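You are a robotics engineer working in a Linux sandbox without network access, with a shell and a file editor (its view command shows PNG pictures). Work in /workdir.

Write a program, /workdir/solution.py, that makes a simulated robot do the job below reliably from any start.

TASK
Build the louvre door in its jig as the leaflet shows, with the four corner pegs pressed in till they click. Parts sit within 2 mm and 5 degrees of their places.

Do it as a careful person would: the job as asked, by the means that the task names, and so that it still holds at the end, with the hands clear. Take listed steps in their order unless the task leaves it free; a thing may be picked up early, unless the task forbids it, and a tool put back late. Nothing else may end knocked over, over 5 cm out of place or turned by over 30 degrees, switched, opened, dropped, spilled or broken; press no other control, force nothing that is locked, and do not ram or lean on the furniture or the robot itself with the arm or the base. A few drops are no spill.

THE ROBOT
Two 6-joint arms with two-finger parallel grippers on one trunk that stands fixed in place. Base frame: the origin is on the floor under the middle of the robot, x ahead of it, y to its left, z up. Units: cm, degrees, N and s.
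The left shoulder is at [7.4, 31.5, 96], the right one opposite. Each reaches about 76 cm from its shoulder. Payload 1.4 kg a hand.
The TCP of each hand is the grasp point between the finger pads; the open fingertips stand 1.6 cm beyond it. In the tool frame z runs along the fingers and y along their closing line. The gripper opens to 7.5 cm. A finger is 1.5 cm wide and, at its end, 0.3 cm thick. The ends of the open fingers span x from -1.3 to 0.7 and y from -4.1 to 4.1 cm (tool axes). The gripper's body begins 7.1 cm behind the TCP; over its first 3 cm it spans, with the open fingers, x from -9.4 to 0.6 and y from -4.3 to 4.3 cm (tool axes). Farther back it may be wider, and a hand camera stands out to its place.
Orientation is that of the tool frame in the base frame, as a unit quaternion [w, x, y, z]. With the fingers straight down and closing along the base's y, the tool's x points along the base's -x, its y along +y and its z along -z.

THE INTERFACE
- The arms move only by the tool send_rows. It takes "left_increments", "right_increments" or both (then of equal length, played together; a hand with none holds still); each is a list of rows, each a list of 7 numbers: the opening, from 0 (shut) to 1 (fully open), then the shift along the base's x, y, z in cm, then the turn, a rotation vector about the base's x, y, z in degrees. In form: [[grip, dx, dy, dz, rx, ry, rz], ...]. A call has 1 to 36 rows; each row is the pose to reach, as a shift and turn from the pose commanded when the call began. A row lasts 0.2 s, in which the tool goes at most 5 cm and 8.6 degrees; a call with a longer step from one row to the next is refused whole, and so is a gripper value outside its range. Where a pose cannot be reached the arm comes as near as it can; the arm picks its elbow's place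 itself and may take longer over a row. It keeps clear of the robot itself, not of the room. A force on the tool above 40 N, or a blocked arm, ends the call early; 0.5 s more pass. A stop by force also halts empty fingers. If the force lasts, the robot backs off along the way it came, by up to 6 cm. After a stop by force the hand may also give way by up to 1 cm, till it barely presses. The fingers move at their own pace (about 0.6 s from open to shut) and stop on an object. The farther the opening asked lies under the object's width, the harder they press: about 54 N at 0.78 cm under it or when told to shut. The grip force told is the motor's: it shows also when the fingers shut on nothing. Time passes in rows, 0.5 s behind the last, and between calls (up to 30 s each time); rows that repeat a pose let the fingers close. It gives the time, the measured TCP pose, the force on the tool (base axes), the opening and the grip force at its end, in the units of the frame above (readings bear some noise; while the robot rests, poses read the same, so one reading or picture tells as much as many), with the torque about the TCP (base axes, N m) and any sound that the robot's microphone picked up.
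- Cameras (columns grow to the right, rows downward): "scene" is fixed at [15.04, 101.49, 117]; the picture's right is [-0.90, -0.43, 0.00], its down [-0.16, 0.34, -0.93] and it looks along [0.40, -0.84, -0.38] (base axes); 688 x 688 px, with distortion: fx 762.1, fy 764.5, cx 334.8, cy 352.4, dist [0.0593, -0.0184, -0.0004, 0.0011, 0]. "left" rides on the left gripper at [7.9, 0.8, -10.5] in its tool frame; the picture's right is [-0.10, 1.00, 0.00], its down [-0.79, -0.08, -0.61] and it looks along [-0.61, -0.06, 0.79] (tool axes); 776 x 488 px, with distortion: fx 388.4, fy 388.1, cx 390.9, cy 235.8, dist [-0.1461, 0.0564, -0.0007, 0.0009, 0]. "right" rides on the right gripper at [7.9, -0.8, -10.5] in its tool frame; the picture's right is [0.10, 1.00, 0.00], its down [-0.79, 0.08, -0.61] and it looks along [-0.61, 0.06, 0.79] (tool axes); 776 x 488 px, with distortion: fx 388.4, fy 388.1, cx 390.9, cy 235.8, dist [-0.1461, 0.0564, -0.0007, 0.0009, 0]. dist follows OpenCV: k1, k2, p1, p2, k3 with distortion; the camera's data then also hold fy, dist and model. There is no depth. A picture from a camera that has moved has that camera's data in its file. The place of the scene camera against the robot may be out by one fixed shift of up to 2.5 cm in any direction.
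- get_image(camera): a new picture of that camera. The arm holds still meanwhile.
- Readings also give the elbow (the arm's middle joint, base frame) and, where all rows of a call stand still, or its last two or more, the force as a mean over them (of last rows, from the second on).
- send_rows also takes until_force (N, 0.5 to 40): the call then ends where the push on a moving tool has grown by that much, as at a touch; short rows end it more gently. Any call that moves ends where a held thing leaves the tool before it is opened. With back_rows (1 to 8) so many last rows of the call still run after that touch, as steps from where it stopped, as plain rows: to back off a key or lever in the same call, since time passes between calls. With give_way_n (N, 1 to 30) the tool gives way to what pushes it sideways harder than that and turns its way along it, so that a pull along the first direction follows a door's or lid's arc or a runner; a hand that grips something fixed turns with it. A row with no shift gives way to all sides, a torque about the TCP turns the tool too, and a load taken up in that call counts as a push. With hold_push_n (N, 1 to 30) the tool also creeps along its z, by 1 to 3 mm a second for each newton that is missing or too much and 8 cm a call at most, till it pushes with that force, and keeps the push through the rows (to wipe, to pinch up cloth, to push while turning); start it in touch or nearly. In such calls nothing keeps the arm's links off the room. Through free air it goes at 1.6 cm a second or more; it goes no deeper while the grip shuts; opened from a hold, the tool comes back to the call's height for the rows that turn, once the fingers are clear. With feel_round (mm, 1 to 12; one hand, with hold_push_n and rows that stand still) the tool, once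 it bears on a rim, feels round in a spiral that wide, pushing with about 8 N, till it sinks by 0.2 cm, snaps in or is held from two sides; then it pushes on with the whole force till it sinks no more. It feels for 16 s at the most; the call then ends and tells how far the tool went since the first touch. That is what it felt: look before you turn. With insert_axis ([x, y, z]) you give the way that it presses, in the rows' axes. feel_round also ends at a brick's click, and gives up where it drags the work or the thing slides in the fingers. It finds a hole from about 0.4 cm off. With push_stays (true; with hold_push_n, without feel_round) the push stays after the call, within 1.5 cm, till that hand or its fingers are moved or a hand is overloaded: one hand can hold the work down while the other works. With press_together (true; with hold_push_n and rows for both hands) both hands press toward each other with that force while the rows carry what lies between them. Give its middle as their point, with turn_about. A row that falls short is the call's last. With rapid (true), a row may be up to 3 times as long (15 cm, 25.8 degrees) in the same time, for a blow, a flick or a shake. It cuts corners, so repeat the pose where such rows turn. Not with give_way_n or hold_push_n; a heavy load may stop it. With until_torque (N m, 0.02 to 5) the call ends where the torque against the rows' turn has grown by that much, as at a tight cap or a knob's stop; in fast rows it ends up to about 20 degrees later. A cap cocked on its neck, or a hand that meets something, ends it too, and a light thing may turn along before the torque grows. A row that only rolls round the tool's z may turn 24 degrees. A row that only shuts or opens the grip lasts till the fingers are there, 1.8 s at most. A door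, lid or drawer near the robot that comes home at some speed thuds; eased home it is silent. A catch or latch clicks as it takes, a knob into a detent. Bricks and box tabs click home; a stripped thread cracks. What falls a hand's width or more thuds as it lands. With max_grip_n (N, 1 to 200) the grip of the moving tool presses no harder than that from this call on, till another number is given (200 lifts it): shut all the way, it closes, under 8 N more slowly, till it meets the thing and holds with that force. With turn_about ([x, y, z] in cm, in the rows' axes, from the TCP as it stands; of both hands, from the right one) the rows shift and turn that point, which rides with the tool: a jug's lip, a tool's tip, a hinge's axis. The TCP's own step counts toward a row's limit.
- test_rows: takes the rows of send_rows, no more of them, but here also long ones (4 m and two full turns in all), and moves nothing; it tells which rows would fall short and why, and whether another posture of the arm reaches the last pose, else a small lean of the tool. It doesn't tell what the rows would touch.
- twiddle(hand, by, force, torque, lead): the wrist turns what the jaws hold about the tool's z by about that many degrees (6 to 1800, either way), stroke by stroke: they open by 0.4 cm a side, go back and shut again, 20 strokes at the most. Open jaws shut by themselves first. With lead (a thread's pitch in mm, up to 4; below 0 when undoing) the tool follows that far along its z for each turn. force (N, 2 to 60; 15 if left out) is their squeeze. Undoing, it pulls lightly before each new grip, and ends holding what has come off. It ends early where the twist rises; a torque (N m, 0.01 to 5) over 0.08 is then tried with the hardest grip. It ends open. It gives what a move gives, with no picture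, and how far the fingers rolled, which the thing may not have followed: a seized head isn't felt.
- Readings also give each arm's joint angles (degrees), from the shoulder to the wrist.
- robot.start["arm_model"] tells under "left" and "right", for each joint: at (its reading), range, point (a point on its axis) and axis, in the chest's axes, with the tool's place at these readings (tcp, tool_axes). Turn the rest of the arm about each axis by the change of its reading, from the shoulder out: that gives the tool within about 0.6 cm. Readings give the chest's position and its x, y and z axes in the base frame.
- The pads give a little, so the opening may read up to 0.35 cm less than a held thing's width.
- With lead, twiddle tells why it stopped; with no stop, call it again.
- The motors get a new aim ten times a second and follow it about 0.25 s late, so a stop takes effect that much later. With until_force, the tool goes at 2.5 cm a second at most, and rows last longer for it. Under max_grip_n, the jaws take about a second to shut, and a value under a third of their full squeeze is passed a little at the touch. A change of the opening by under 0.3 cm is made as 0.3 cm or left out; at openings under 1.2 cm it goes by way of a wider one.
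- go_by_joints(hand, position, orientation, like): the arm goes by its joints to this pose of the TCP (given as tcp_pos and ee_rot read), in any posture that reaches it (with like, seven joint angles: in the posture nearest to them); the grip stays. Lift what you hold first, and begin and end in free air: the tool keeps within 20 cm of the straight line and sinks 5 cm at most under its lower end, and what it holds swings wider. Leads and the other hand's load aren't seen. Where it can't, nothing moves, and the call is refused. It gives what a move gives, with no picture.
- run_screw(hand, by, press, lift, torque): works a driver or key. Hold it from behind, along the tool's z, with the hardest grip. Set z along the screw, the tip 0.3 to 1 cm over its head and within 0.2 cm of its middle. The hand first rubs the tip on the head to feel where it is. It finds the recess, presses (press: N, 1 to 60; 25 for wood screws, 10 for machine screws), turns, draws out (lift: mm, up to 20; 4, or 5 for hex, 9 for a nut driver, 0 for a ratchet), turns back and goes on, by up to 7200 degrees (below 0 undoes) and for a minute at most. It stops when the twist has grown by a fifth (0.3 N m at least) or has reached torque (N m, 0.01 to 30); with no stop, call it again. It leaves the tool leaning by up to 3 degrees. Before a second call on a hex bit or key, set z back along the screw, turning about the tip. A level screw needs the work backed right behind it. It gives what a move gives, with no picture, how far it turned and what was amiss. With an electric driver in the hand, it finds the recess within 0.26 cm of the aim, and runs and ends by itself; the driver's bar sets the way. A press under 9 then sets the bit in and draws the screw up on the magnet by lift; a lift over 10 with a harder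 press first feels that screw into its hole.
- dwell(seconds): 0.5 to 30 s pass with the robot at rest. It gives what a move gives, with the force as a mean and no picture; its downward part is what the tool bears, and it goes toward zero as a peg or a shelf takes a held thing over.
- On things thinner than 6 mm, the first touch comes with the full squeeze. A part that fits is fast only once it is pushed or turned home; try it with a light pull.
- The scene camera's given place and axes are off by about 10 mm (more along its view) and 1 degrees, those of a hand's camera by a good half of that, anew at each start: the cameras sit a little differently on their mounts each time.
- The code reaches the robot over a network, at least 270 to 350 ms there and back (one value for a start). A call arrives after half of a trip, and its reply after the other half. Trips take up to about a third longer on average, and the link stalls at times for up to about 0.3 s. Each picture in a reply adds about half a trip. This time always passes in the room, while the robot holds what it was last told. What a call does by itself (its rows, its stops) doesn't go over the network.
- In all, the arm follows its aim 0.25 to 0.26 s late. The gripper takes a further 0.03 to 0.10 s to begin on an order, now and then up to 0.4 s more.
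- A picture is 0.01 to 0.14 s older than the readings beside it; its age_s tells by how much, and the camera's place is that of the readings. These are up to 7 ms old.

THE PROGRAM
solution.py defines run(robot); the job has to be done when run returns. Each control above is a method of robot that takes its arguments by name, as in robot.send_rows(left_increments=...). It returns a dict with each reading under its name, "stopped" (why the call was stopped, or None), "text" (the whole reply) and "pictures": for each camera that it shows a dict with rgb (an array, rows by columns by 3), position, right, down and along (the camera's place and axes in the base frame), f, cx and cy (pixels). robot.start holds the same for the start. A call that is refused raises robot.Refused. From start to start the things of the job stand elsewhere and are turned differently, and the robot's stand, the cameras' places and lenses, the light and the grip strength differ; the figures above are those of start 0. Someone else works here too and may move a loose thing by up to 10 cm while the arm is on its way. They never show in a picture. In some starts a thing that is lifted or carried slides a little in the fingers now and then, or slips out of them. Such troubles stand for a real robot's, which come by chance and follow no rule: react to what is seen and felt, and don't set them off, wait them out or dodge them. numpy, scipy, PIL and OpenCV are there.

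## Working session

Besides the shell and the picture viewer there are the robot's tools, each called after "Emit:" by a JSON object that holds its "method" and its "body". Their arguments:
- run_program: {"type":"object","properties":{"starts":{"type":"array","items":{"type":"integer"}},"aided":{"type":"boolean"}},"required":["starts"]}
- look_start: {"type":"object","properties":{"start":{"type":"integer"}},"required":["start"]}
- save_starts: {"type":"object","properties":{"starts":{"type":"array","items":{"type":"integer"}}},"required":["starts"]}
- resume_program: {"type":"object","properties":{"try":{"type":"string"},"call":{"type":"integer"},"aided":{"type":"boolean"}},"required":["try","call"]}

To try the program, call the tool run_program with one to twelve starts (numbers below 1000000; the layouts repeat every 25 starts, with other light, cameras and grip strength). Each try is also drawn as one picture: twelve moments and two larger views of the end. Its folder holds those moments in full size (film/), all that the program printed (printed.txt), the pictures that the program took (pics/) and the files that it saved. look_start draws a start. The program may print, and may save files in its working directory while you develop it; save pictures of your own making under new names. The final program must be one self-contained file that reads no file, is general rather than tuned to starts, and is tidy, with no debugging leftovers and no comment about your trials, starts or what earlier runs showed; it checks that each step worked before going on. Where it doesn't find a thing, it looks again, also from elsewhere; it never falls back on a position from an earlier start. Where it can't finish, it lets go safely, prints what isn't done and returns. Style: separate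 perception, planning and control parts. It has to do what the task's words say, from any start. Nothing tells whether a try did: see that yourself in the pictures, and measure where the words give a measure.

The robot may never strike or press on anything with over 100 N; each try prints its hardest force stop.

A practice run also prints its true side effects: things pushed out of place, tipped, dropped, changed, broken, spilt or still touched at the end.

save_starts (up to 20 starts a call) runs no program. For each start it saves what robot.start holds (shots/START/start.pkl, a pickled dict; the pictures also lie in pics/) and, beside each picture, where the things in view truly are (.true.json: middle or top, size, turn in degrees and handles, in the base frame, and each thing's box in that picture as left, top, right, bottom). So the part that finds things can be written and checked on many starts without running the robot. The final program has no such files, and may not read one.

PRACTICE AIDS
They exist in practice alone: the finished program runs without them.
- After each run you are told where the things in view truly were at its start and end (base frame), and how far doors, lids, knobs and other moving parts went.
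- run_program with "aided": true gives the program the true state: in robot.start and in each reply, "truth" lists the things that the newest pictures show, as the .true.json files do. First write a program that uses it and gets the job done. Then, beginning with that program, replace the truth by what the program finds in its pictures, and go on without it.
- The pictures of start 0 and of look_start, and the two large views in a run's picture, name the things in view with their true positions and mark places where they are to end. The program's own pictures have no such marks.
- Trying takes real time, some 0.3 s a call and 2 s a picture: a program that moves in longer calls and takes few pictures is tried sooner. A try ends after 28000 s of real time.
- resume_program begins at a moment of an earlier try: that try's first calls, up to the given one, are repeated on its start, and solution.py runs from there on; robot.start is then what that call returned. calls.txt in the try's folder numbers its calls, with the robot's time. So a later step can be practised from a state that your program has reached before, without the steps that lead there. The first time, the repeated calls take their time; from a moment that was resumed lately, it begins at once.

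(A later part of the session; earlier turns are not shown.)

```bash
cd /workdir; cat src/d_perception.py src/e_parts.py | cut -c1-400
```

```text
# ======================================================================================
# Perception: pictures and the fitting of shapes to their edges
# ======================================================================================

ANGLE_BINS = 12
BENCH_AREA = (6, -78), (82, 82)


def picture_pose(picture):
    left, _, right = np.linalg.svd(np.array([picture["right"], picture["down"], picture["along"]]).T)
    return pose(picture["position"], left @ right)


def sample(image, pixels):
    """Bilinear values of an image at pixels given as rows x columns x 2."""
    pixels = pixels.astype(np.float32)
    return cv2.remap(image, pixels[..., 0], pixels[..., 1], cv2.INTER_LINEAR, borderMode=cv2.BORDER_REPLICATE)


def edge_distances(slope_x, slope_y, strength):
    """For each edge direction, every pixel's distance from the nearest such edge, in quarters of a pixel."""
    channel = (slope_x ** 2 + slope_y ** 2).argmax(2)[..., None]
    dx, dy = (np.take_along_axis(slope, channel, 2)[..., 0] for slope in (slope_x, slope_y))
    edges = cv2.Canny((dx * 16).astype(np.int16), (dy * 16).astype(np.int16), 8 * strength, 16 * strength,
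                      L2gradient=True) > 0
    angle = np.arctan2(dy, dx) % np.pi * (ANGLE_BINS / np.pi)
    half = ANGLE_BINS / 2
    gaps = ((~edges | (np.abs((angle - k + half) % ANGLE_BINS - half) > 1)).astype(np.uint8) for k in range(ANGLE_BINS))
    return np.stack([cv2.convertScaleAbs(cv2.distanceTransform(gap, cv2.DIST_L2, 3), alpha=4) for gap in gaps])


def without_cast(image):
    """The picture with colours such that the gripper's body, at its lower edge, has its usual warm black."""
    body = np.median(image[400:440, 230:540].reshape(-1, 3), 0) + 1
    gains = np.clip(np.array([1.16, 1, 0.86]) * body[1] / body, 0.75, 1.3).astype(np.float32)
    return (255 - 255 * (1 - image.clip(0, 255) / 255) ** gains).astype(np.uint8)


def angle_bin(along):
    return np.round(np.arctan2(along[..., 0], -along[..., 1]) % np.pi * (ANGLE_BINS / np.pi)).astype(int) % ANGLE_BINS


class View:
    """One picture of a hand camera, with the camera's pose and the part that the gripper leaves free."""

    def __init__(self, picture, tool, mount, opening=None, hand=None, reading=None):
        self.picture, self.rgb = picture, picture["rgb"]
        self.height, self.width = self.rgb.shape[:2]
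        self.focal = np.array([picture["f"], picture["fy"]])
        self.centre = np.array([picture["cx"], picture["cy"]])
        self.dist = np.array(picture["dist"], float)
        self.tool, self.mount, self.hand, self.reading = tool, mount, hand, reading
        smooth = cv2.GaussianBlur(self.rgb.astype(np.float32), (0, 0), 0.7)
        self.slope_x = cv2.Sobel(smooth, -1, 1, 0, ksize=3) / 8
        self.slope_y = cv2.Sobel(smooth, -1, 0, 1, ksize=3) / 8
        self.balanced = without_cast(smooth)
        self.free = self.clear_of_gripper(opening)
        self.doubt = self._distances = None

    @property
    def camera(self):
        return self.tool @ self.mount

    def in_common(self, other):
        """This picture with only the edges that the other one shows, too: those of what rides with the camera."""
        view = copy.copy(self)
        weaker = (other.slope_x ** 2 + other.slope_y ** 2 - self.slope_x ** 2 - self.slope_y ** 2).sum(2, keepdims=True) < 0
        view.slope_x, view.slope_y = np.where(weaker, other.slope_x, self.slope_x), np.where(weaker, other.slope_y, self.slope_y)
        view._distances = None
        return view

    def edge_distance(self, bins, rows, columns):
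        if self._distances is None:
            grain = np.median(np.abs(self.slope_x).max(2))
            self._distances = edge_distances(self.slope_x, self.slope_y, np.clip(4.5 * grain, 3.0, 6.0))
        return self._distances[bins, rows, columns] / 4

    def clear_of_gripper(self, opening):
        covered = np.zeros((self.height, self.width), np.uint8)
        for piece in gripper_pieces(opening) if opening is not None else ():
            pixels = self.project(apply(inverse(self.mount), piece))
            cv2.fillConvexPoly(covered, cv2.convexHull(pixels.round().astype(np.int32)), 1)
        covered[[0, -1]] = covered[:, [0, -1]] = 1
        return cv2.dilate(covered, np.ones((7, 7))) == 0

    def project(self, points):
        """Pixels of points given in the camera's frame."""
        depth = np.maximum(points[..., 2], 0.5)
        x, y = points[..., 0] / depth, points[..., 1] / depth
        k1, k2, p1, p2, k3 = self.dist
        r = np.minimum(x * x + y * y, 2.5)
        gain = 1 + r * (k1 + r * (k2 + r * k3))
        return np.stack([x * gain + 2 * p1 * x * y + p2 * (r + 2 * x * x),
                         y * gain + p1 * (r + 2 * y * y) + 2 * p2 * x * y], -1) * self.focal + self.centre

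    def pixels(self, points):
        """Pixels of points given in the base frame."""
        return self.project(apply(inverse(self.camera), points))

    def indices(self, pixels):
        return (pixels[..., 1].round().clip(0, self.height - 1).astype(int),
                pixels[..., 0].round().clip(0, self.width - 1).astype(int))

    def shows(self, points):
        return self.free[self.indices(self.pixels(points))] & (apply(inverse(self.camera), points)[..., 2] > 3)

    def colours(self, points):
        return self.balanced[self.indices(self.pixels(points))].astype(float)


class Sighting:
    """A shape's pose as fitted in one picture."""

    def __init__(self, place, information, cov, seen, hits):
        self.pose, self.information, self.cov = place, information, cov
        self.seen, self.hits = seen, hits
        self.count = int(hits.sum())
        self.share = self.count / max(len(seen), 1)

    @property
    def merit(self):
        return self.count - 0.6 * (len(self.seen) - self.count)


def visible_edges(view, shape, place, others):
    """The shape's edge samples that nothing hides, with their pixels and their directions in the picture."""
    to_camera = inverse(view.camera) @ place
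    eye = inverse(to_camera)[:3, 3]
    points, tangents = shape.edges(eye)
    inside = apply(to_camera, points)
    pixels = view.project(inside)
    along = view.project(apply(to_camera, points + 0.02 * tangents)) - pixels
    length = np.linalg.norm(along, axis=1)
    seen = np.flatnonzero((inside[:, 2] > 3) & (length * inside[:, 2] > 0.005 * view.focal[0]))
    blocks = shape.blocks if others is None else shape.blocks + others.moved(inverse(place))
    seen = seen[~blocks.hide(points[seen], eye)]
    return seen, points[seen], pixels[seen], along[seen] / length[seen, None]


def search_pose(views, shape, place, cov, others=None, rounds=10, tries=300):
    """Annealed random search for the pose at which the shape's edges lie on edges of the pictures."""
    outlines = []
    for view in views:
        _, points, pixels, along = visible_edges(view, shape, place, others)
        keep = RANDOM.permutation(np.flatnonzero((np.abs(pixels - view.centre) < view.centre + 40).all(1)))[:220]
        outlines += [(view, points[keep], angle_bin(along[keep]))] if len(keep) >= 8 else []
    if not outlines:
        return place
    stiffness, mean, scatter, blur = np.linalg.inv(cov), np.zeros(6), cov, None
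    for step in range(rounds):
        twists = RANDOM.multivariate_normal(mean, scatter, tries * (4 if step == 0 else 1))
        twists[0] = mean
        turns = Rotation.from_rotvec(np.radians(twists[:, 3:])).as_matrix().transpose(0, 2, 1)
        score = -0.5 * ((twists @ stiffness) * twists).sum(1)
        for view, points, bins in outlines:
            pixels = view.project(apply(inverse(view.camera) @ place, points @ turns + twists[:, None, :3]))
            blur = blur or np.clip(np.median(pixels.std(0)) / 3, 1.5, 8)
            rows, columns = view.indices(pixels)
            match = 1 / (1 + (view.edge_distance(bins, rows, columns) / blur) ** 2) - 0.45
            score += (match * view.free[rows, columns]).sum(1)
        best = twists[np.argsort(-score)[:tries // 10]]
        mean, scatter = best[:8].mean(0), 1.1 * np.cov(best.T) + 1e-4 * cov
        blur = max(1.2 if len(views) == 1 else 2.5, 0.8 * blur)
    return place @ from_twist(best[0])


def edge_peaks(view, pixels, along, reach):
    """Offsets and strengths of the picture's edges across each sample."""
    normals = np.c_[-along[:, 1], along[:, 0]]
    steps = np.arange(-reach - 1, reach + 2.0)
    lines = pixels[:, None] + steps[None, :, None] * normals[:, None]
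    dx, dy = (sum(sample(slope, lines + aside * along[:, None]) for aside in (-1.5, 0, 1.5)) / 3
              for slope in (view.slope_x, view.slope_y))
    across = np.linalg.norm(dx * normals[:, :1, None] + dy * normals[:, 1:, None], axis=2)
    askew = np.linalg.norm(dx * along[:, :1, None] + dy * along[:, 1:, None], axis=2)[:, 1:-1]
    before, here, after = across[:, :-2], across[:, 1:-1], across[:, 2:]
    peak = (here > before) & (here >= after) & (here > 3) & (askew < 0.45 * here)
    offsets = steps[1:-1] + np.where(peak, 0.5 * (before - after) / np.minimum(before - 2 * here + after, -1e-6), 0)
    return normals, offsets, np.where(peak, here, 0)


def refine_pose(view, shape, place, guess, cov, others=None, reaches=(4, 3)):
    """Robust least squares on the edges near the shape's outline, held to the guess by its covariance."""
    stiffness, to_view = np.linalg.inv(cov), inverse(view.camera)
    nudges = [from_twist(step) for step in np.eye(6) * 0.01]
    for reach in reaches:
        seen, points, pixels, along = visible_edges(view, shape, place, others)
        free = view.free[view.indices(pixels)]
        seen, points, pixels, along = seen[free], points[free], pixels[free], along[free]
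        if len(seen) < 6:
            return Sighting(place, np.zeros((6, 6)), cov, seen, np.zeros(len(seen), bool))
        normals, offsets, strengths = edge_peaks(view, pixels, along, reach)
        rows = np.arange(len(seen))

        def across(at):
            return ((view.project(apply(to_view @ at, points)) - pixels) * normals).sum(1)

        slopes = np.stack([across(place @ nudge) for nudge in nudges], 1) / 0.01
        for width in np.maximum(reach * np.array([0.6, 0.45, 0.35, 0.28, 0.25]), 0.7):
            now = across(place)
            appeal = np.sqrt(strengths) * np.exp(-0.5 * ((offsets - now[:, None]) / (1.5 * width)) ** 2)
            chosen = appeal.argmax(1)
            found, miss = appeal[rows, chosen] > 1e-3, offsets[rows, chosen] - now
            weights = found / (1 + (miss / width) ** 2) ** 2
            information = slopes.T @ (slopes * weights[:, None])
            pull = slopes.T @ (weights * miss) - stiffness @ to_twist(inverse(guess) @ place)
            place = place @ from_twist(np.linalg.solve(information + stiffness, pull))
    return Sighting(place, information, np.linalg.inv(information + stiffness), seen, found & (np.abs(miss) < 1.3))


def locate(view, shape, guess, cov, others=None, searches=2, enough=None):
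    """The best fit of a shape near a guess; cov is the guess's covariance in the shape's own frame.

    With `enough`, the search is repeated for a while till the picture shows that share of the edges.
    """
    def worth(fit):
        away = to_twist(inverse(guess) @ fit.pose)
        return fit.merit - 0.5 * away @ np.linalg.solve(cov, away)

    best = refine_pose(view, shape, guess, guess, cov, others)
    for count in range(searches if enough is None else 8 * searches):
        if count >= searches and best.share > enough:
            break
        start = search_pose([view], shape, guess, cov, others)
        reaches = (4, 3) if count < searches else (12, 8, 5, 3)
        best = max(best, refine_pose(view, shape, start, guess, cov, others, reaches), key=worth)
    return best


def locate_either(view, shape, guess, narrow, wide, others=None, handicap=5):
    """Fit with the narrow covariance, unless the wide one gives a clearly better fit; tells whether it did."""
    near, far = (locate(view, shape, guess, cov, others, enough=0.55) for cov in (narrow, wide))
    LOG(f"      either {near.count} {near.share:.2f} {far.count} {far.share:.2f} gain {far.merit - near.merit:.0f}", to_twist(inverse(guess) @ far.pose))  # dev
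    return (far, True) if far.merit > near.merit + handicap + 0.1 * far.count else (near, False)


def propose(views, half_sizes, has_colour, height):
    """Flat poses, best first, at which a rectangle at this height matches the pictures' edges and colour."""
    length, width = half_sizes
    cell = 0.5 if width > 5 else 0.25 if length > 5 else 0.15
    middles = np.array([view.camera[:2, 3] + 22 * view.camera[:2, 2] for view in views])
    low, high = np.maximum(middles.min(0) - 36, BENCH_AREA[0]), np.minimum(middles.max(0) + 36, BENCH_AREA[1])
    ground = np.stack([*np.meshgrid(*map(np.arange, low, high, (cell, cell)), [height], indexing="ij")], -1)[:, :, 0]
    layers, weights = np.zeros((ANGLE_BINS + 1, *ground.shape[:2]), np.float32), 0.0
    for view in views:
        pixels, away = view.pixels(ground), np.linalg.norm(ground - view.camera[:3, 3], axis=2)
        weight = view.shows(ground) * ((view.camera[2, 3] - height) / away) ** 2
        rows, columns = view.indices(pixels)
        per_x, per_y = np.gradient(pixels, axis=(0, 1))
        for k, angle in enumerate(np.arange(ANGLE_BINS) * np.pi / ANGLE_BINS):
            gap = view.edge_distance(angle_bin(per_x * np.cos(angle) + per_y * np.sin(angle)), rows, columns)
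            layers[k] += weight * (1 / (1 + (gap * away / view.focal[0] / (1.4 * cell)) ** 2) - 0.4)
        layers[-1] += weight * np.where(has_colour(view.balanced[rows, columns].astype(np.float32)), 0.2, -1.0)
        weights = weights + weight
    margin = int(np.hypot(length, width) / cell) + 2
    layers = np.pad((layers / np.maximum(weights, 0.3)).astype(np.float32), ((0, 0), (margin,) * 2, (margin,) * 2))
    outline, inside = rectangle(length, width, 3 * cell)
    best, best_yaw = np.zeros(ground.shape[:2], np.float32), np.zeros(ground.shape[:2])
    for yaw in np.arange(0, 180, 100 * cell / length):
        along = outline.tangents @ rot(z=yaw).T
        bins = np.round(np.arctan2(along[:, 1], along[:, 0]) * ANGLE_BINS / np.pi).astype(int) % ANGLE_BINS
        places = np.round(np.vstack([outline.points, inside]) @ rot(z=yaw).T / cell).astype(int) + margin
        score = np.zeros_like(best)
        for k, (x, y, _) in zip(np.r_[bins, [-1] * len(inside)], places):
            score += layers[k, x:x + len(best), y:y + best.shape[1]]
        best_yaw[score > best] = yaw
        np.maximum(best, score, out=best)
    best /= 0.6 * len(outline.points) + 0.2 * len(inside)
    while best.max() > 0.15:
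        peak = np.unravel_index(best.argmax(), best.shape)
        found = pose(ground[peak], rot(z=best_yaw[peak]))
        best[(np.abs(apply(inverse(found), ground)[..., :2]) < (length, max(width, 0.8))).all(2)] = 0
        yield found


def rectangle(length, width, spacing):
    """The outline of a rectangle with these half sizes, and some points within it."""
    outline = Shape()
    for e in BOTH:
        outline.line((-length, e * width, 0), (length, e * width, 0), max(7, int(1.3 * length / spacing)))
        outline.line((e * length, -width, 0), (e * length, width, 0), max(3, int(1.3 * width / spacing)))
    along = np.linspace(-0.85, 0.85, max(6, int(length / spacing)))
    return outline, np.c_[along * length, np.resize([0.45, -0.45], len(along)) * width, 0 * along]


# ======================================================================================
# The parts and their seats
# ======================================================================================

def is_jig_green(rgb):
    return (rgb[..., 1] > rgb[..., 0] - 4) & (rgb[..., 1] > 60)


def is_pale_wood(rgb):
    return (rgb[..., 0] > 110) & (rgb[..., 1] > 0.68 * rgb[..., 0]) & (rgb[..., 1] < 1.04 * rgb[..., 0])


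def is_brown_wood(rgb):
    return (rgb[..., 0] > 40) & (rgb[..., 1] < 0.86 * rgb[..., 0]) & (rgb[..., 2] > 0.25 * rgb[..., 0])


def is_any_wood(rgb):
    return is_pale_wood(rgb) | is_brown_wood(rgb)


def is_jig_or_door(rgb):
    return is_jig_green(rgb) | is_any_wood(rgb)


def is_dark_wood(rgb):
    return (rgb[..., 0] < 210) & (rgb[..., 1] < 0.74 * rgb[..., 0]) & (rgb[..., 2] > 0.2 * rgb[..., 0])


@dataclasses.dataclass(eq=False)
class Kind:
    """A sort of part."""

    name: str
    count: int
    shape: Shape
    size: tuple             # half sizes
    has_colour: object
    symmetries: list        # the turns that leave it as it is
    askew: tuple            # how far it may be off a level rest: height, roll, pitch
    least_share: float      # of its edges that the pictures must show
    grip_depth: float = 0   # of the fingertips under its top
    grip_offset: float = 0  # from its middle toward the camera, so that an end is in view

    @property
    def lies(self):
        """The ways in which it may lie: rolls about its length that look alike from above, and the heights of its top."""
        supports = np.array([BENCH, TRAY_TOP, 76.0, JIG_FLOOR + PANEL, 77.7, JIG_FLOOR + DOOR_TOP])
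        if self is PEG:
            return [((0,), supports + 0.5)]
        if self is SLAT:
            return [((0,), (77.7,)), ((90,), supports + 0.6)]
        if self is STRIP:
            return [((0, 180, 38, -38), supports + 1.5), ((90, -90), supports + 3.4)]
        return [((0, 180), supports + 2.8), ((90, -90), supports + 3.6)]

    @property
    def corners(self):
        return np.array(list(itertools.product(BOTH, BOTH, BOTH))) * self.size

    def coloured(self, view, place, others):
        """The share of the points on the part's top that have its colour."""
        length, width, _ = np.minimum(self.size, 9)
        along = np.linspace(-0.8, 0.8, 12) * length
        points = apply(place, np.c_[along, np.resize([0.3, -0.3], 12) * width, 0 * along])
        points[:, 2] += 0.85 / np.max(np.abs(place[2, :3]) / self.size) if self is not PEG else 0.15
        points = points[view.shows(points) & ~others.hide(points, view.camera[:3, 3])]
        return min(1.0, self.has_colour(view.colours(points)).mean() / 0.8) if len(points) else 1.0


AS_IT_IS, END_FOR_END = [np.eye(4)], [np.eye(4), turn(z=180)]
ANY_WAY = END_FOR_END + [turn(x=180), turn(y=180)]
ROUND = [end @ turn(x=angle) for end in END_FOR_END for angle in range(0, 360, 10)]

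LEFT_STILE = Kind("left stile", 1, stile_shape(1), (14.5, 1.8, 1.4), is_pale_wood, AS_IT_IS, (0.25, 2, 2), 0.7, 1.7, 2.5)
RIGHT_STILE = Kind("right stile", 1, stile_shape(-1), (14.5, 1.8, 1.4), is_pale_wood, AS_IT_IS, (0.25, 2, 2), 0.7, 1.7, 2.5)
RAIL = Kind("rail", 2, rail_shape(), (11.5, 1.8, 1.4), is_pale_wood, END_FOR_END, (0.25, 2, 2), 0.7, 1.7, 4.5)
PEG = Kind("peg", 4, PegShape(), (1.5, 0.49, 0.49), is_dark_wood, ROUND, (0.35, 0.01, 7), 0.48, 0.95, 0.0)
SLAT = Kind("slat", 10, slat_shape(), (8.65, 0.31, 1.3), is_pale_wood, ANY_WAY, (0.25, 3, 1), 0.55, 1.2, 3.0)
STRIP = Kind("cover strip", 2, strip_shape(), (10.8, 1.7, 0.5), is_brown_wood, END_FOR_END, (0.4, 8, 3), 0.58, 0.68, 4.2)
TRAY = Kind("tray", 1, tray_shape(), (9.5, 1.18, 0.5), is_any_wood, AS_IT_IS, (0.2, 0.5, 0.5), 0.55)


class Part:
    """A loose part: its pose in the base frame, how sure that is, and how well the pictures bore it out."""

    def __init__(self, kind, place, cov):
        self.kind, self.pose, self.cov = kind, place, cov
        self.hits = self.seen = self.looks = 0
        self.sought = False

    @property
    def blocks(self):
        return self.kind.shape.blocks.moved(self.pose)

    @property
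    def spine(self):
        return apply(self.pose, np.outer(np.linspace(-0.9, 0.9, 9), (self.kind.size[0], 0, 0)))

    @property
    def way_out(self):
        """A slat that stands in slots is drawn out along them."""
        edgewise = self.pose[:3, 2] * np.sign(self.pose[2, 2])
        return edgewise if self.kind is SLAT and edgewise[2] > 0.6 else UP

    @property
    def share(self):
        return self.hits / max(self.seen, 1)

    @property
    def merit(self):
        return self.hits - 0.8 * (self.seen - self.hits)

    def rests_on(self, solids):
        """Whether it is neither within these solids nor up in the air."""
        gaps = solids.distance(self.spine)
        outside = np.median(gaps) > (0.05 if self.kind is PEG else -0.25) and gaps.min() > -0.15 - 0.08 * self.kind.size[0]
        return outside and (gaps.min() < max(self.kind.size[1:]) + 0.7 or self.spine[:, 2].min() < 77.2)

    def unsteadiness(self, solids):
        """How far it is from lying at rest: sunk into these solids, or leaning on nothing."""
        gaps = solids.distance(self.spine)
        leaning = abs(gaps[:5].min() - gaps[4:].min()) if self.kind is PEG and abs(self.pose[2, 0]) < 0.9 else 0
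        return max(0, 0.3 - gaps.min()) + max(0, leaning - 0.2)

    def overlaps(self, other):
        """Whether this is only another reading of the other part, at much the same place."""
        lifts = np.outer(np.arange(-2, 2.1, 0.5), (0, 0, 1))
        body = Blocks([other.pose], [other.kind.size])
        return np.mean(np.min([body.distance(self.spine + lift) for lift in lifts], 0) < (1.2 if self.kind is SLAT else 0.3)) > 0.3


# How a part is led into its seat: one end goes in first and finds its stop, then the rest follows.
# Each station gives the shift along and across the part, the height, the dip of the first end, the roll and the yaw.
LEAD_IN = {
    "stile": [(-0.45, -0.4, 2.4, 3.2, 0, 0), (-0.45, -0.4, 1.05, 3.2, 0, 0), (0.6, -0.4, 1.0, 3.2, 0, 0),
              (0.55, -0.4, 0.42, -0.6, 0, 0), (0.1, 0.75, 0.4, -0.6, 0, 1.2), (0.05, 0.7, -0.6, 0, 0, 1.2),
              (0, 0.3, -0.8, 0, 0, 0.3)],
    "rail": [(-0.35, -0.5, 2.7, 4, 8, 0), (-0.35, -0.5, 1.45, 4, 8, 0), (0.7, -0.5, 1.35, 4, 8, 0), (0.7, -0.5, 0.8, 0, 8, 0),
             (0.4, 0.5, 0.6, 0, 2, 0), (0.2, 0.4, -0.6, 0, 0, 0), (-0.2, 0, -1.2, 0, -1, 0), (0, 0, -1.2, 0, 0, 0)],
    "peg": [(-0.38, 0, 1.5, 32, 0, 0), (-0.38, 0, 0.5, 32, 0, 0), (0.6, 0, 0.55, 32, 0, 0), (0.5, 0, 0.4, 16, 0, 0),
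            (0.3, 0, 0.2, 0, 0, 0), (0, 0, -0.3, 0, 0, 0)],
    "slat": [(-0.17, 0.27, 4.5, 7, 0, -0.6), (-0.17, 0.27, 3.0, 7, 0, -0.6), (0.7, 0.2, 2.45, 7, 0, -0.6),
             (0.7, -0.3, 2.35, 7, 0, -0.6), (1.0, 0.2, 1.6, 1, 0, -0.6), (0.7, 0.15, 0.8, -0.5, 0, -0.4),
             (0.1, 0.05, -0.5, 0, 0, 0)],
    "strip": [(0, -0.4, 1.9, 0, 18, 0), (0, -0.4, 0.55, 0, 18, 0), (0, 0.5, 0.45, 0, 18, 0), (0, 0.3, 0.2, 0, 9, 0),
              (0, 0.15, -0.1, 0, 0, 0), (0, 0, -1.0, 0, 0, 0)],
}
# After each miss, pegs and strips are aimed a little aside.
AIMS = {PEG: ((0, 0), (0.15, 0.3), (0.15, -0.3), (-0.3, 0), (0, 0), (0.4, 0)), STRIP: ((0, 0), (0.3, 0.1), (-0.3, 0.1))}


class Seat:
    """A part's place in the jig's frame, with the parts that guide it there and the side on which it has a stop."""

    def __init__(self, name, kind, nominal, lead_in, guides=(), stop_side=1):
        self.name, self.kind, self.nominal = name, kind, nominal
        self.lead_in, self.guides, self.stop_side = lead_in, guides, stop_side
        self.grip_depth, self.drop = kind.grip_depth, 0.7 if kind is STRIP else 0.45  # how high the part may be let go
        self.taken, self.done, self.presses, self.misses = None, False, 0, 0

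    def stations(self, tool):
        """The tool's poses on the way in, for a tool that has this pose once the part is home."""
        if self.kind is PEG:
            lean = tool[:3, 2] + 0.1 * tool[:3, 0]
            foot = shift(*self.pose[:3, 3] - (0, 0, PegShape.HALF)) @ turn(z=np.degrees(np.arctan2(lean[1], lean[0])))
        else:
            foot = self.pose @ shift(z=self.kind.shape.points[:, 2].min())
        side, aims = self.stop_side, AIMS.get(self.kind, [(0, 0)])
        aim = foot @ shift(*aims[self.misses % len(aims)])
        return np.array([aim @ shift(along, side * across, height) @ turn(y=dip, z=side * yaw) @ turn(x=-side * roll)
                         for along, across, height, dip, roll, yaw in self.lead_in]) @ inverse(foot) @ tool

    @property
    def pose(self):
        """Where the part belongs, given where its guides have come to lie."""
        moves = [to_twist(inverse(self.nominal) @ level(guide.taken @ inverse(guide.nominal), 0) @ self.nominal)
                 for guide in self.guides]
        return self.nominal @ from_twist(np.mean(moves, 0)) if moves else self.nominal

    @property
    def poses(self):
        return [self.pose @ symmetry for symmetry in self.kind.symmetries]

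    @property
    def way_out(self):
        return UP if self.kind is PEG else self.pose[:3, 2]

    def height_of(self, place):
        """How far a part with this pose stands out of the seat; being aside counts, too."""
        home = self.turned_like(self.pose, place)
        marks = np.outer(BOTH, (1.5, 0, 0)) if self.kind is PEG else self.kind.corners
        offsets = apply(place, marks) - apply(home, marks)
        heights = offsets @ self.way_out
        return max(heights.max(), np.linalg.norm(offsets - np.outer(heights, self.way_out), axis=1).max() - 0.35)

    def note(self, place):
        """A part with this pose has been seen to sit here."""
        place = self.turned_like(place, self.nominal)
        self.taken = place if self.kind in (PEG, SLAT) else level(place, self.nominal[2, 3])

    def turned_like(self, seat_pose, place):
        """The one among the equal poses in this seat that is nearest to the given pose."""
        return max((seat_pose @ symmetry for symmetry in self.kind.symmetries),
                   key=lambda option: np.sum(option[:3, :3] * place[:3, :3]))


def leaflet_steps():
    """The seats, step by step."""
    sides, ends = {"left": 1, "right": -1}, {"far": 1, "near": -1}
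    stiles = [Seat(f"{side} stile", kind, shift(0, 9.7 * sides[side], 1.4), LEAD_IN["stile"], (), sides[side])
              for side, kind in zip(sides, (LEFT_STILE, RIGHT_STILE))]
    rails = [Seat(f"{end} rail", RAIL, shift(12.7 * ends[end], 0, 1.4) @ turn(z=90), LEAD_IN["rail"], stiles, ends[end])
             for end in ends]
    pegs = [Seat(f"{end} {side} peg", PEG, shift(12.7 * ends[end], 9.7 * sides[side], 3.6) @ turn(y=90), LEAD_IN["peg"], [rail])
            for end, rail in zip(ends, rails) for side in sides]
    slats = [Seat(f"slat {k + 1}", SLAT, shift(9 - 2 * k, 0, 1.65) @ turn(y=-SLANT) @ turn(z=90), LEAD_IN["slat"], stiles)
             for k in (9, *range(9))]
    # A finger that went deep would be wedged between the nearest slat and the rail: that slat slides home by itself.
    slats[0].grip_depth, slats[0].drop, slats[0].lead_in = 0.8, 1.0, LEAD_IN["slat"][:-1] + [(0.1, 0.05, 0.45, 0, 0, 0)]
    strips = [Seat(f"{side} cover strip", STRIP, shift(0, 9.7 * sides[side], DOOR_TOP + 0.5), LEAD_IN["strip"], [stile])
              for side, stile in zip(sides, stiles)]
    return stiles, rails, pegs, slats, strips
```

```bash
cd /workdir; cat src/e_scene.py src/i_scout.py | cut -c1-300
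```

```text
# ======================================================================================
# Perception: the jig and the parts on the bench
# ======================================================================================

JIG = jig_shape()
CHEST = sum((Blocks.box((-5.6, -2.3, -11), (5.6, 2.3, 5), pose(arm_base(hand), rot(z=angle)))
             for hand in HANDS for angle in range(0, 180, 45)), Blocks.box((-15, -43.8, 79), (16.3, 43.8, 85.2)))
ARM_NOISE = spread(0.08, 0.08, 0.08, 0.15, 0.15, 0.15)
PLAY = spread(0.03, 0.03, 0.01, 0.05, 0.03, 0.15)


class Scene:
    """What is known about the bench."""

    def __init__(self, calibration):
        self.calibration, self.parts, self.steps = calibration, [], leaflet_steps()
        self.load, self.vacated, self.failed_grips = None, {}, []
        self.fixtures = CHEST + Blocks.box((0, -120, 60), (120, 120, BENCH))
        self.first_jig, self.red_at_foot = None, 0.0

    @property
    def jig(self):
        return self.calibration.jig()

    @property
    def seats(self):
        return list(itertools.chain(*self.steps))

    def door(self, without=None):
        """The jig with the parts in it as one shape."""
        shape = Shape()
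        shape.include(JIG, np.eye(4))
        for seat in self.seats:
            if seat.taken is not None and seat is not without:
                shape.include(seat.kind.shape, seat.taken)
        return shape

    def mark_out(self):
        """The work is laid out round the jig; the leaflet leans back on a stand behind it, and a wall may be at the bench's end."""
        self.first_jig = self.jig
        middle = shift(*self.jig[:2, 3], BENCH)
        self.fixtures += Blocks.box((0, -29, -1), (12, 29, 32), middle @ shift(22) @ turn(y=24))
        self.fixtures += Blocks.box((-80, -90, 0), (80, -76, 80), middle)

    def in_work_area(self, place):
        x, y = (place - self.first_jig)[:2, 3]
        return -30 < x < 22 and abs(y) < 62

    def loose(self, *without):
        return sum((part.blocks for part in self.parts if part not in without), Blocks())

    def obstacles(self, *without):
        return self.fixtures + self.door().blocks.moved(self.jig) + self.loose(*without)

    def over_jig(self, place):
        return (np.abs(inverse(self.jig) @ place)[:2, 3] < (15, 12.5)).all()

    def known(self, kind):
        return [part for part in self.parts if part.kind is kind]

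    def missing(self, kind):
        return kind.count - len(self.known(kind)) - sum(seat.kind is kind and seat.taken is not None for seat in self.seats)

    def arm_doubt(self, view, place):
        """Covariance of a pose in a picture that stems from the arm, as a twist about that pose."""
        if view.doubt is None:
            view.doubt = self.calibration.tool_spread(view.hand, backward(view.hand, view.reading)) + 2 * ARM_NOISE
        return carry_spread(view.doubt, inverse(place) @ view.tool)

    # ---- the jig

    def find_jig(self, view, expected=()):
        """Search the whole picture for the jig."""
        self.calibration.hold_jig()
        colour = is_jig_green if self.steps[0][0].taken is None else is_jig_or_door
        guesses = [guess @ turn(z=90 * round((heading(self.jig) - heading(guess)) / 90))
                   for guess in itertools.islice(propose([view], (16.1, 13.3), colour, JIG_FLOOR), 3)]
        guesses += [guess @ turn(z=90) for guess in guesses[:2] if self.first_jig is None]
        fits = [locate(view, self.door(), guess, self.arm_doubt(view, guess) + spread(2.5, 2.5, 0.1, 0.1, 0.1, 5),
                       self.hiding(view), searches=3, enough=0.76) for guess in [*guesses, *expected]]
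        LOG("    find jig", [(fit.count, round(fit.share, 2), fit.pose[:2, 3].round(1).tolist()) for fit in fits])  # dev
        fits = [fit for fit in fits if fit.share > 0.6 and fit.count > 90]
        if not fits:
            return None
        fit = max(fits, key=lambda fit: fit.merit)
        self.calibration.forget_jig(fit.pose)
        return self.learn(view, fit)

    def hiding(self, view):
        """What may hide the door in this picture."""
        load = self.load
        held = load.part.kind.shape.blocks.moved(view.tool @ load.held) if load and load.hand == view.hand else Blocks()
        return held + self.loose() + CHEST

    def sight_jig(self, view, least_share=0.5):
        """The jig's pose as this picture shows it, or None."""
        self.calibration.loosen_jig(0.04, 0.08)
        fit = locate(view, self.door(), self.jig, self.arm_doubt(view, self.jig), self.hiding(view), enough=0.72)
        LOG(f"    door v{view.number} n={fit.count} s={fit.share:.2f}", to_twist(inverse(view.tool) @ self.jig @ inverse(fit.pose) @ view.tool))  # dev
        if fit.share < least_share or fit.count < 30:
            return None
        return self.learn(view, fit)

    def sight_strained(self, view):
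        """The jig's pose in a picture taken while the arm bears on it and bends, or None; that teaches nothing."""
        cov = self.arm_doubt(view, self.jig) + spread(0.25, 0.25, 0.25, 0.4, 0.4, 0.4)
        fit = locate(view, self.door(), self.jig, cov, self.hiding(view), enough=0.72)
        LOG(f"    strained v{view.number} n={fit.count} s={fit.share:.2f}", to_twist(inverse(self.jig) @ fit.pose))  # dev
        return fit.pose if fit.share > 0.6 and fit.count > 25 else None

    def learn(self, view, fit):
        tool_in_jig = inverse(fit.pose) @ view.tool
        cov = carry_spread(2 * np.linalg.inv(fit.information + 0.1 * np.eye(6)), inverse(tool_in_jig)) + ARM_NOISE
        self.calibration.learn(view.hand, backward(view.hand, view.reading), tool_in_jig, cov)
        view.tool = self.calibration.truly(view.hand, view.reading)
        return view.tool @ inverse(tool_in_jig)

    def weigh_corners(self, view, jig):
        """Gather evidence on which end of the jig has the red corners."""
        for end, side in itertools.product(BOTH, BOTH):
            points = apply(jig, [(end * 15.3, side * y, 1.0) for y in (9.5, 10.3, 11.0)]
                           + [(end * x, side * 12.3, 1.0) for x in (12.5, 13.3, 14.0)])
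            red, green, _ = view.colours(points[view.shows(points)]).T
            self.red_at_foot -= end * np.sum((red - green) / (red + green + 1) - 0.2)

    def sight_seated(self, view, jig, seat, guess, cov):
        """Fit a part that lies in the jig; the poses are in the jig's frame."""
        fit = locate(view, seat.kind.shape, jig @ guess, cov, self.hiding(view) + self.door(seat).blocks.moved(jig))
        fit.pose = inverse(jig) @ fit.pose
        return fit

    def sight_in_seat(self, view, jig, seat):
        """The fit of the part that was put into this seat, or None."""
        kind = seat.kind
        covs = [spread(0.8, 0.08, 0.08, 0.01, 2, 2)] if kind is PEG else \
            [spread(0.12, 0.1, 0.15, 1, 0.6, 0.5), spread(0.5, 0.4, 0.8, 5, 3, 2)]
        fits = [self.sight_seated(view, jig, seat, seat.taken, cov) for cov in covs]
        LOG("      in seat", [(fit.count, round(fit.share, 2)) for fit in fits])  # dev
        fit = fits[0] if fits[0].share > fits[-1].share - 0.12 else fits[-1]
        return fit if fit.share > kind.least_share and fit.count > 12 else None

    def sight_guides(self, view, jig, seat):
        """The parts that lead another one in have some play in the jig."""
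        for guide in seat.guides:
            fit = self.sight_seated(view, jig, guide, guide.taken, PLAY)
            if fit.share > 0.6:
                guide.taken = level(fit.pose, guide.nominal[2, 3])

    # ---- loose parts

    def follow(self, part, views, others, most=4):
        """Correct a part's pose by each picture that shows it; gives its pose as the last of them shows it."""
        def cover(view):
            return (view.shows(part.spine) / np.linalg.norm(part.spine - view.camera[:3, 3], axis=1)).mean()

        shown = None
        for view in sorted((view for view in views if cover(view) > 0.003), key=cover, reverse=True)[:most]:
            total = part.cov + self.arm_doubt(view, part.pose)
            fit = locate(view, part.kind.shape, part.pose, total, others, searches=1 + 2 * (len(views) == 1))
            move = to_twist(inverse(part.pose) @ fit.pose)
            coloured = part.kind.coloured(view, fit.pose, others) if len(views) > 1 else 1.0
            part.hits += coloured * fit.count - move @ np.linalg.solve(total, move)
            part.seen += len(fit.seen)
            if coloured * fit.share > 0.4 and fit.count > 12:
                gain, shown = part.cov @ np.linalg.inv(total), fit
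                part.pose = part.pose @ from_twist(gain @ move)
                part.cov, part.looks = part.cov - gain @ (total - fit.cov) @ gain.T, part.looks + 1
            elif part.seen > 100 and part.share < 0.3:
                break
        return shown

    def sight_close(self, view, part, others):
        """The part's pose as a picture from just above it shows it, or None."""
        kind, length, cov = part.kind, part.kind.size[0], part.cov + self.arm_doubt(view, part.pose)
        narrow, wide = spread(0.07 * length, 0.05, 0.05, 0, 0, 0), spread(0.3 * length, 0.4, 0.3, 0, 8 / length, 10 / length)
        fit, _ = locate_either(view, kind.shape, part.pose, cov + narrow, cov + wide, others)
        LOG(f"    part v{view.number}", fit.count, round(fit.share, 2), to_twist(inverse(part.pose) @ fit.pose))  # dev
        return fit.pose if fit.share > min(kind.least_share, 0.6) - 0.05 and fit.count > 12 else None

    def candidates(self, views, kinds, rolls, heights):
        """Parts of these like kinds, rolled about their length by one of these angles, that the pictures may show."""
        first, others, missing = kinds[0], self.obstacles(), sum(map(self.missing, kinds))
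        length, width, depth = np.take(first.size, [0, 2, 1] if rolls[0] % 180 else [0, 1, 2])
        cov = spread(0.1 * length + 0.3, 0.3, *first.askew, 1 + 10 / length)
        clear = []
        for group in [views] + [[view] for view in views]:
            if len(clear) >= missing + (first is PEG and missing):
                return
            for height in heights:
                tops = (top for top in propose(group, (min(length, 11.2), width), first.has_colour, height)
                        if self.in_work_area(top) and others.distance(top[None, :3, 3])[0] > 0.2 + 0.6 * (first is SLAT))
                for top in itertools.islice(tops, missing + 3):
                    tries = [Part(kind, top @ shift(z=-depth) @ turn(z=yaw) @ turn(x=roll), carry_spread(cov, turn(x=-roll)))
                             for kind in kinds for roll in rolls for yaw in ((0,) if kind.symmetries[1:] else (0, 180))]
                    if any(map(tries[0].overlaps, clear)):
                        continue
                    for part in tries:
                        self.follow(part, views, others)
                    best = max(tries, key=lambda part: part.merit)
                    if np.median(others.distance(best.spine)) > depth - 0.7:
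                        clear += [best] if best.share > first.least_share + 0.15 and best.looks >= 2 else []
                        yield best

    def reconsider(self, part, views):
        """The best reading of a part that may lean in any way, by all these pictures."""
        kind, others, length = part.kind, self.obstacles(), part.kind.size[0]
        wide = spread(0.3 + 0.08 * length, 0.4, 0.6, 0.01 if kind is PEG else 20, 2 + 30 / length, 1 + 25 / length)
        starts, tries = [part.pose] * 4, [part.pose]
        if kind is PEG:
            starts += [level(part.pose) @ turn(z=yaw) @ turn(y=dip) for yaw in range(0, 360, 45) for dip in (25, 65)]
        else:
            starts += [part.pose @ turn(x=roll) for roll in (40, -40)]
            starts += [part.pose @ shift(x) for x in (2, -2, 4, -4) if kind in (LEFT_STILE, RIGHT_STILE)]  # the slots look alike
            wide = carry_spread(wide, pose(matrix=part.pose[:3, :3].T @ level(part.pose)[:3, :3]))
        for start in starts:
            tries.append(search_pose(views, kind.shape, search_pose(views, kind.shape, start, wide, others), wide / 6, others))
        tries = [Part(kind, place, wide / 12) for place in tries]
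        if kind is PEG:
            flat = spread(0.4, 0.4, 0.4, 0.01, 0.5, 18)
            tries += [Part(kind, search_pose(views, kind.shape, level(part.pose), flat, others), flat / 12) for _ in range(2)]
        for again in tries:
            self.follow(again, views, others, most=5)
        return max((again for again in tries if again.rests_on(others)), default=Part(kind, part.pose, wide),
                   key=lambda again: again.merit - 40 * again.unsteadiness(others))

    def best_of(self, parts):
        """These readings of missing parts, best first, as long as any is missing and no known part has that place."""
        for part in sorted(parts, key=lambda part: -part.merit):
            if self.missing(part.kind) > 0 and not any(map(part.overlaps, self.parts)):
                yield part

    def add(self, part):
        """Note a loose part; it cannot be inside what it lies on."""
        up = np.abs(part.pose[2, :3])
        depth = PegShape.RADIUS if part.kind is PEG and up[0] < 0.7 else np.min(part.kind.size / np.maximum(up, 1e-6))
        below = part.pose[:3, 3] - np.outer(np.arange(0, depth, 0.02), UP)
        part.pose = shift(z=0.02 * np.sum(self.obstacles().distance(below) < 0)) @ part.pose
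        self.parts.append(part)
        LOG(f"  found {part.kind.name} {part.pose[:3, 3]} yaw {heading(part.pose):.0f} tilt {tilt(part.pose):.0f} share {part.share:.2f}")  # dev

    def discover(self, views, kinds, rolls, heights):
        """Note the parts of these kinds that are still missing and that the pictures show."""
        for part in self.best_of(self.candidates(views, kinds, rolls, heights)):
            if part.share > part.kind.least_share + 0.05 and part.looks >= 2:
                self.add(part)

    def strays(self, views, kind):
        """Readings of a part of this kind that may have come to lie in any way and on anything."""
        guesses, readings = [], []
        for rolls, heights in kind.lies:
            guesses += self.candidates(views, (kind,), rolls, heights)
        for guess in self.best_of(guesses):
            if len(readings) < 8 and not any(part.share > 0.72 and guess.overlaps(part) for part in readings):
                readings.append(self.reconsider(guess, views))
        return readings

    # ---- the part in the hand

    def sight_load(self, view):
        """Correct the held part's pose in the tool frame; tells whether it has slid in the fingers."""
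        kind, held = self.load.part.kind, self.load.held
        wobble = 3 if kind is STRIP and tilt(self.load.part.pose) > 20 else 0.7
        steady, loose = (carry_spread(cov, inverse(held) @ shift(z=1.0))
                         for cov in (spread(0.16, 0.04, 0.1, 0.5, 0.6, 0.5), spread(0.5, 0.04, 0.5, wobble, 7, wobble)))
        fit, slid = locate_either(view, kind.shape, view.tool @ held, steady, loose, handicap={SLAT: 25, PEG: 5, STRIP: 4}.get(kind, 1))
        if fit.share < 0.4:
            swivelled = (view.tool @ shift(z=1) @ turn(y=angle) @ shift(z=-1) @ held for angle in (15, -15, 30, -30, 45, -45))
            fits = [locate(view, kind.shape, guess, loose) for guess in swivelled]
            LOG("      swivelled", [(fit.count, round(fit.share, 2)) for fit in fits])  # dev
            fit, slid = max((fit for fit in fits if fit.share > 0.55 and fit.count > 12), key=lambda fit: fit.merit, default=fit), True
        LOG(f"    held v{view.number} n={fit.count} s={fit.share:.2f}", to_twist(inverse(held) @ inverse(view.tool) @ fit.pose), "SLID" * slid)  # dev
        if fit.share > 0.4:
            self.load.held = inverse(view.tool) @ fit.pose
        return slid


# ======================================================================================
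# Control: both arms, and looking round with them
# ======================================================================================

class Rig:
    """The two arms over the bench; only one of them works at a time."""

    def __init__(self, robot):
        self.scene = Scene(Calibration())
        self.arms = {hand: Arm(robot, hand, self.scene.calibration) for hand in HANDS}
        self.busy = set(HANDS)

    def carried(self, hand):
        load = self.scene.load
        return load.points if load and load.hand == hand else None

    def can_go(self, hand, tool, opening=NARROW):
        return joint_room(backward(hand, tool)) > 0 and self.arms[hand].reaches(tool) \
            and working_gap(self.scene, hand, tool, opening, self.scene.obstacles()) > 0

    def go(self, hand, tool, opening=NARROW):
        """Bring a hand to this pose, with the other one out of the way."""
        self.park(OTHER[hand])
        self.busy.add(hand)
        self.arms[hand].travel(tool, self.scene.obstacles(), self.carried(hand), opening)
        return self.arms[hand]

    def join(self, hand, tool, opening, others=None):
        """Bring an empty hand to this pose while the other one stays where it is."""
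        other = self.arms[OTHER[hand]]
        obstacles = self.scene.obstacles() + gripper_blocks(other.width).moved(other.tool) + (others or Blocks())
        self.busy.add(hand)
        self.arms[hand].travel(tool, obstacles, None, opening)

    def park(self, hand):
        if hand in self.busy:
            tool = shift(26, 48 * SIDE[hand], 96) @ pointing(20 * SIDE[hand], 10)
            self.arms[hand].travel(tool, self.scene.obstacles(), self.carried(hand), NARROW)
            self.busy.remove(hand)

    def look_at(self, hand, target, distance, yaw, pitch=0.0, roll=0.0, unlike=()):
        """A picture of the target from about this distance and side, and from elsewhere than these other pictures."""
        arm, obstacles = self.arms[hand], self.scene.obstacles()
        for tool in viewpoints(target, distance, yaw, pitch, roll):
            eye = (tool @ arm.mount)[:3, 3]
            if tool[2, 3] > 81 and all(np.linalg.norm(view.camera[:3, 3] - eye) > 4 for view in unlike) \
                    and self.can_go(hand, tool) and not CHEST.hide(np.array([target]), eye, slack=-1.5)[0] \
                    and clearance(tool, NARROW, obstacles, self.carried(hand)) > 2.5:
                return self.go(hand, tool).look()
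        raise Trouble("no place to look from")


# How each kind of part is laid out for the job: the kinds that look alike, their rolls, the heights of their tops.
LAID_OUT = {
    "right": [((RAIL, LEFT_STILE, RIGHT_STILE), (0,), (77.7, 76.8)), ((TRAY,), (0,), (75.9,))],
    "left": [((STRIP,), (0, 180, 40, -40), (77, 76, 75)), ((SLAT,), (0,), (77.7,))],
}
# Where to look for them: the place from the jig, the distance, yaw and pitch.
STATIONS = {
    "right": ((-15, -22, 34, 0), (0, -22, 34, 0), (14, -22, 34, 0, 10), (14, -45, 34, 0, 10),
              (0, -45, 34, 0), (-15, -45, 34, 0), (0, -36, 32, 80), (0, -22, 28, 80, 10)),
    "left": ((-10, 32, 34, 0), (6, 32, 34, 0), (0, 44, 32, -80), (0, 25, 30, -80)),
}


PEG_STATIONS = ((-15, -27, 26, 0), (-4, -27, 26, 0), (7, -27, 26, 0), (17, -27, 26, 0, 10), (17, -48, 26, 0, 10),
                (7, -48, 26, 0), (-4, -48, 26, 0), (-15, -48, 26, 0), (-14, -40, 26, 80), (-14, -24, 26, 80))


class Scout:
    """Finds things by looking round with the hands' cameras."""

    def __init__(self, rig):
        self.rig, self.scene = rig, rig.scene
        self.lost_at = {}

    def calibrate(self):
        """Find the cameras on the hands, the jig, and the errors of both arms."""
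        for hand, arm in self.rig.arms.items():
            wide = (arm.robot.start["pictures"][hand], arm.width)
            self.rig.park(hand)
            arm.find_camera([wide, (arm.look().picture, arm.width)])
        self.find_jig()
        self.scene.mark_out()
        for hand in ("right", "left"):
            side = SIDE[hand]
            for x, y, distance, yaw, pitch, roll in ((-4, 0, 30, -25, 10, 0), (-5, 4, 27, -90, 10, -20), (4, 4, 25, -85, 20, 30),
                                                     (-3, 0, 26, 10, 30, 0), (-8, 6, 24, 40, -5, 0)):
                target = self.scene.jig[:3, 3] + (x, y * side, 0)
                view = self.rig.look_at(hand, target, distance, yaw * side, pitch, roll * side)
                jig = self.scene.sight_jig(view)
                if jig is None:
                    self.find_jig(hand)
                else:
                    self.scene.weigh_corners(view, jig)
        if self.scene.red_at_foot < 0:
            self.scene.calibration.state[-1] += 180
        self.scene.first_jig = self.scene.jig

    def find_jig(self, hand=None):
        """Look for the jig from high up: with this hand where it last was, then all over the bench's middle."""
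        places = [(hand, *self.scene.jig[:2, 3] - (3, 0))] if hand else []
        for by, x, y in places + [("right", 44, 2), ("left", 40, 10), ("right", 32, -10), ("left", 52, 20), ("right", 52, -15)]:
            view = self.rig.look_at(by, (x, y, JIG_FLOOR), 36, -25 * SIDE[by], 5)
            if self.scene.find_jig(view, [self.scene.jig] if hand else []) is not None:
                return
        raise Trouble("the jig was not found")

    def sight_jig(self, view, least_share=0.5):
        """The jig's pose as this picture shows it; if it isn't there, it is looked for and the step has to begin anew."""
        jig = self.scene.sight_jig(view, least_share)
        if jig is None:
            self.find_jig(view.hand)
            raise Trouble("the jig had to be found anew")
        return jig

    def pictures(self, hand, stations):
        views = []
        for x, y, *how in stations:
            with contextlib.suppress(Trouble):
                views.append(self.rig.look_at(hand, (x, y, 76), *how, unlike=views))
        return views

    def overview(self, hand, stations):
        """Pictures from these stations round the jig, kept off the robot's chest."""
        x0, y0 = self.scene.first_jig[:2, 3]
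        return self.pictures(hand, [(max(x0 + x, 26 if abs(how[1]) < 45 else 20), y0 + y, *how) for x, y, *how in stations])

    def survey(self, hand):
        """Note the parts that lie on this hand's side of the jig."""
        views = self.overview(hand, STATIONS[hand])
        for kinds, rolls, heights in LAID_OUT[hand]:
            self.scene.discover(views, kinds, rolls, heights)

    def survey_pegs(self):
        """Pegs are small and have the bench's colour: look from low down."""
        views = self.overview("right", PEG_STATIONS)
        self.confirm("right", PEG, self.scene.candidates(views, (PEG,), (0,), (75.4,)))

    def confirm(self, hand, kind, guesses):
        """Look closely at the likeliest of these readings of missing parts; notes and gives those that are borne out."""
        scene, checked, likely, sure, found = self.scene, [], [], [], []
        for guess in scene.best_of(guesses):
            if len(sure) >= scene.missing(kind) or len(checked) >= scene.missing(kind) + 4:
                break
            near = any(guess.overlaps(part) or np.linalg.norm((guess.pose - part.pose)[:2, 3]) < 1.5 * (kind is PEG) for part in checked)
            if guess.looks and guess.merit > -8 and not near:
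                across = heading(guess.pose) % 180 - 90
                stations = [(19, yaw * SIDE[hand], pitch) for yaw, pitch in ((15, -5), (-70, 15))] if kind is PEG else \
                    [(27, across + yaw, pitch) for yaw, pitch in ((25, -10), (-25, 10))]
                close = self.pictures(hand, [(*guess.pose[:2, 3], *how) for how in stations])
                checked.append(part := scene.reconsider(guess, close))
                firm = guess.share > kind.least_share + 0.11 and guess.merit > 40
                if part.share > kind.least_share + (-0.03 if firm else 0.1):
                    likely.append(part)
                if part.share > 0.72 and part.looks > 1 and not any(map(part.overlaps, sure + scene.parts)):
                    sure.append(part)
                LOG("   close", kind.name, guess.pose[:3, 3], round(guess.share, 2), round(guess.merit), "->", checked[-1].pose[:3, 3], checked[-1].pose[:3, 0], round(checked[-1].share, 2), round(checked[-1].merit), [v.number for v in close])  # dev
        for part in scene.best_of(likely):
            scene.add(part)
            found.append(part)
        return found

    def survey_anew(self, kind):
        """Forget where the loose parts of this kind were seen, and look for them again."""
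        self.scene.parts = [part for part in self.scene.parts if part.kind is not kind]
        if kind is PEG:
            self.survey_pegs()
        else:
            self.survey("left" if kind in (SLAT, STRIP) else "right")
        if kind in self.lost_at and not self.scene.known(kind):
            self.search(kind, self.lost_at[kind])

    def search(self, kind, near):
        """Look for a part of this kind round the place where it last was; it may lie in any way, on anything."""
        x, y = self.lost_at[kind] = near[:2]
        hand = HANDS[int(y < 0)]
        for stations in (((0, 0, 30, 0), (0, 0, 28, -70 * SIDE[hand], 10), (0, 0, 24, -30 * SIDE[hand], 15)),
                         ((-9, 9, 30, 0), (9, 9, 30, 0), (9, -9, 30, 0), (-9, -9, 30, 0), (0, 0, 36, 20 * SIDE[hand]))):
            views = self.pictures(hand, [(x + dx, y + dy, *how) for dx, dy, *how in stations])
            if found := self.confirm(hand, kind, self.scene.strays(views, kind)):
                for part in found:
                    part.sought = True
                return
```

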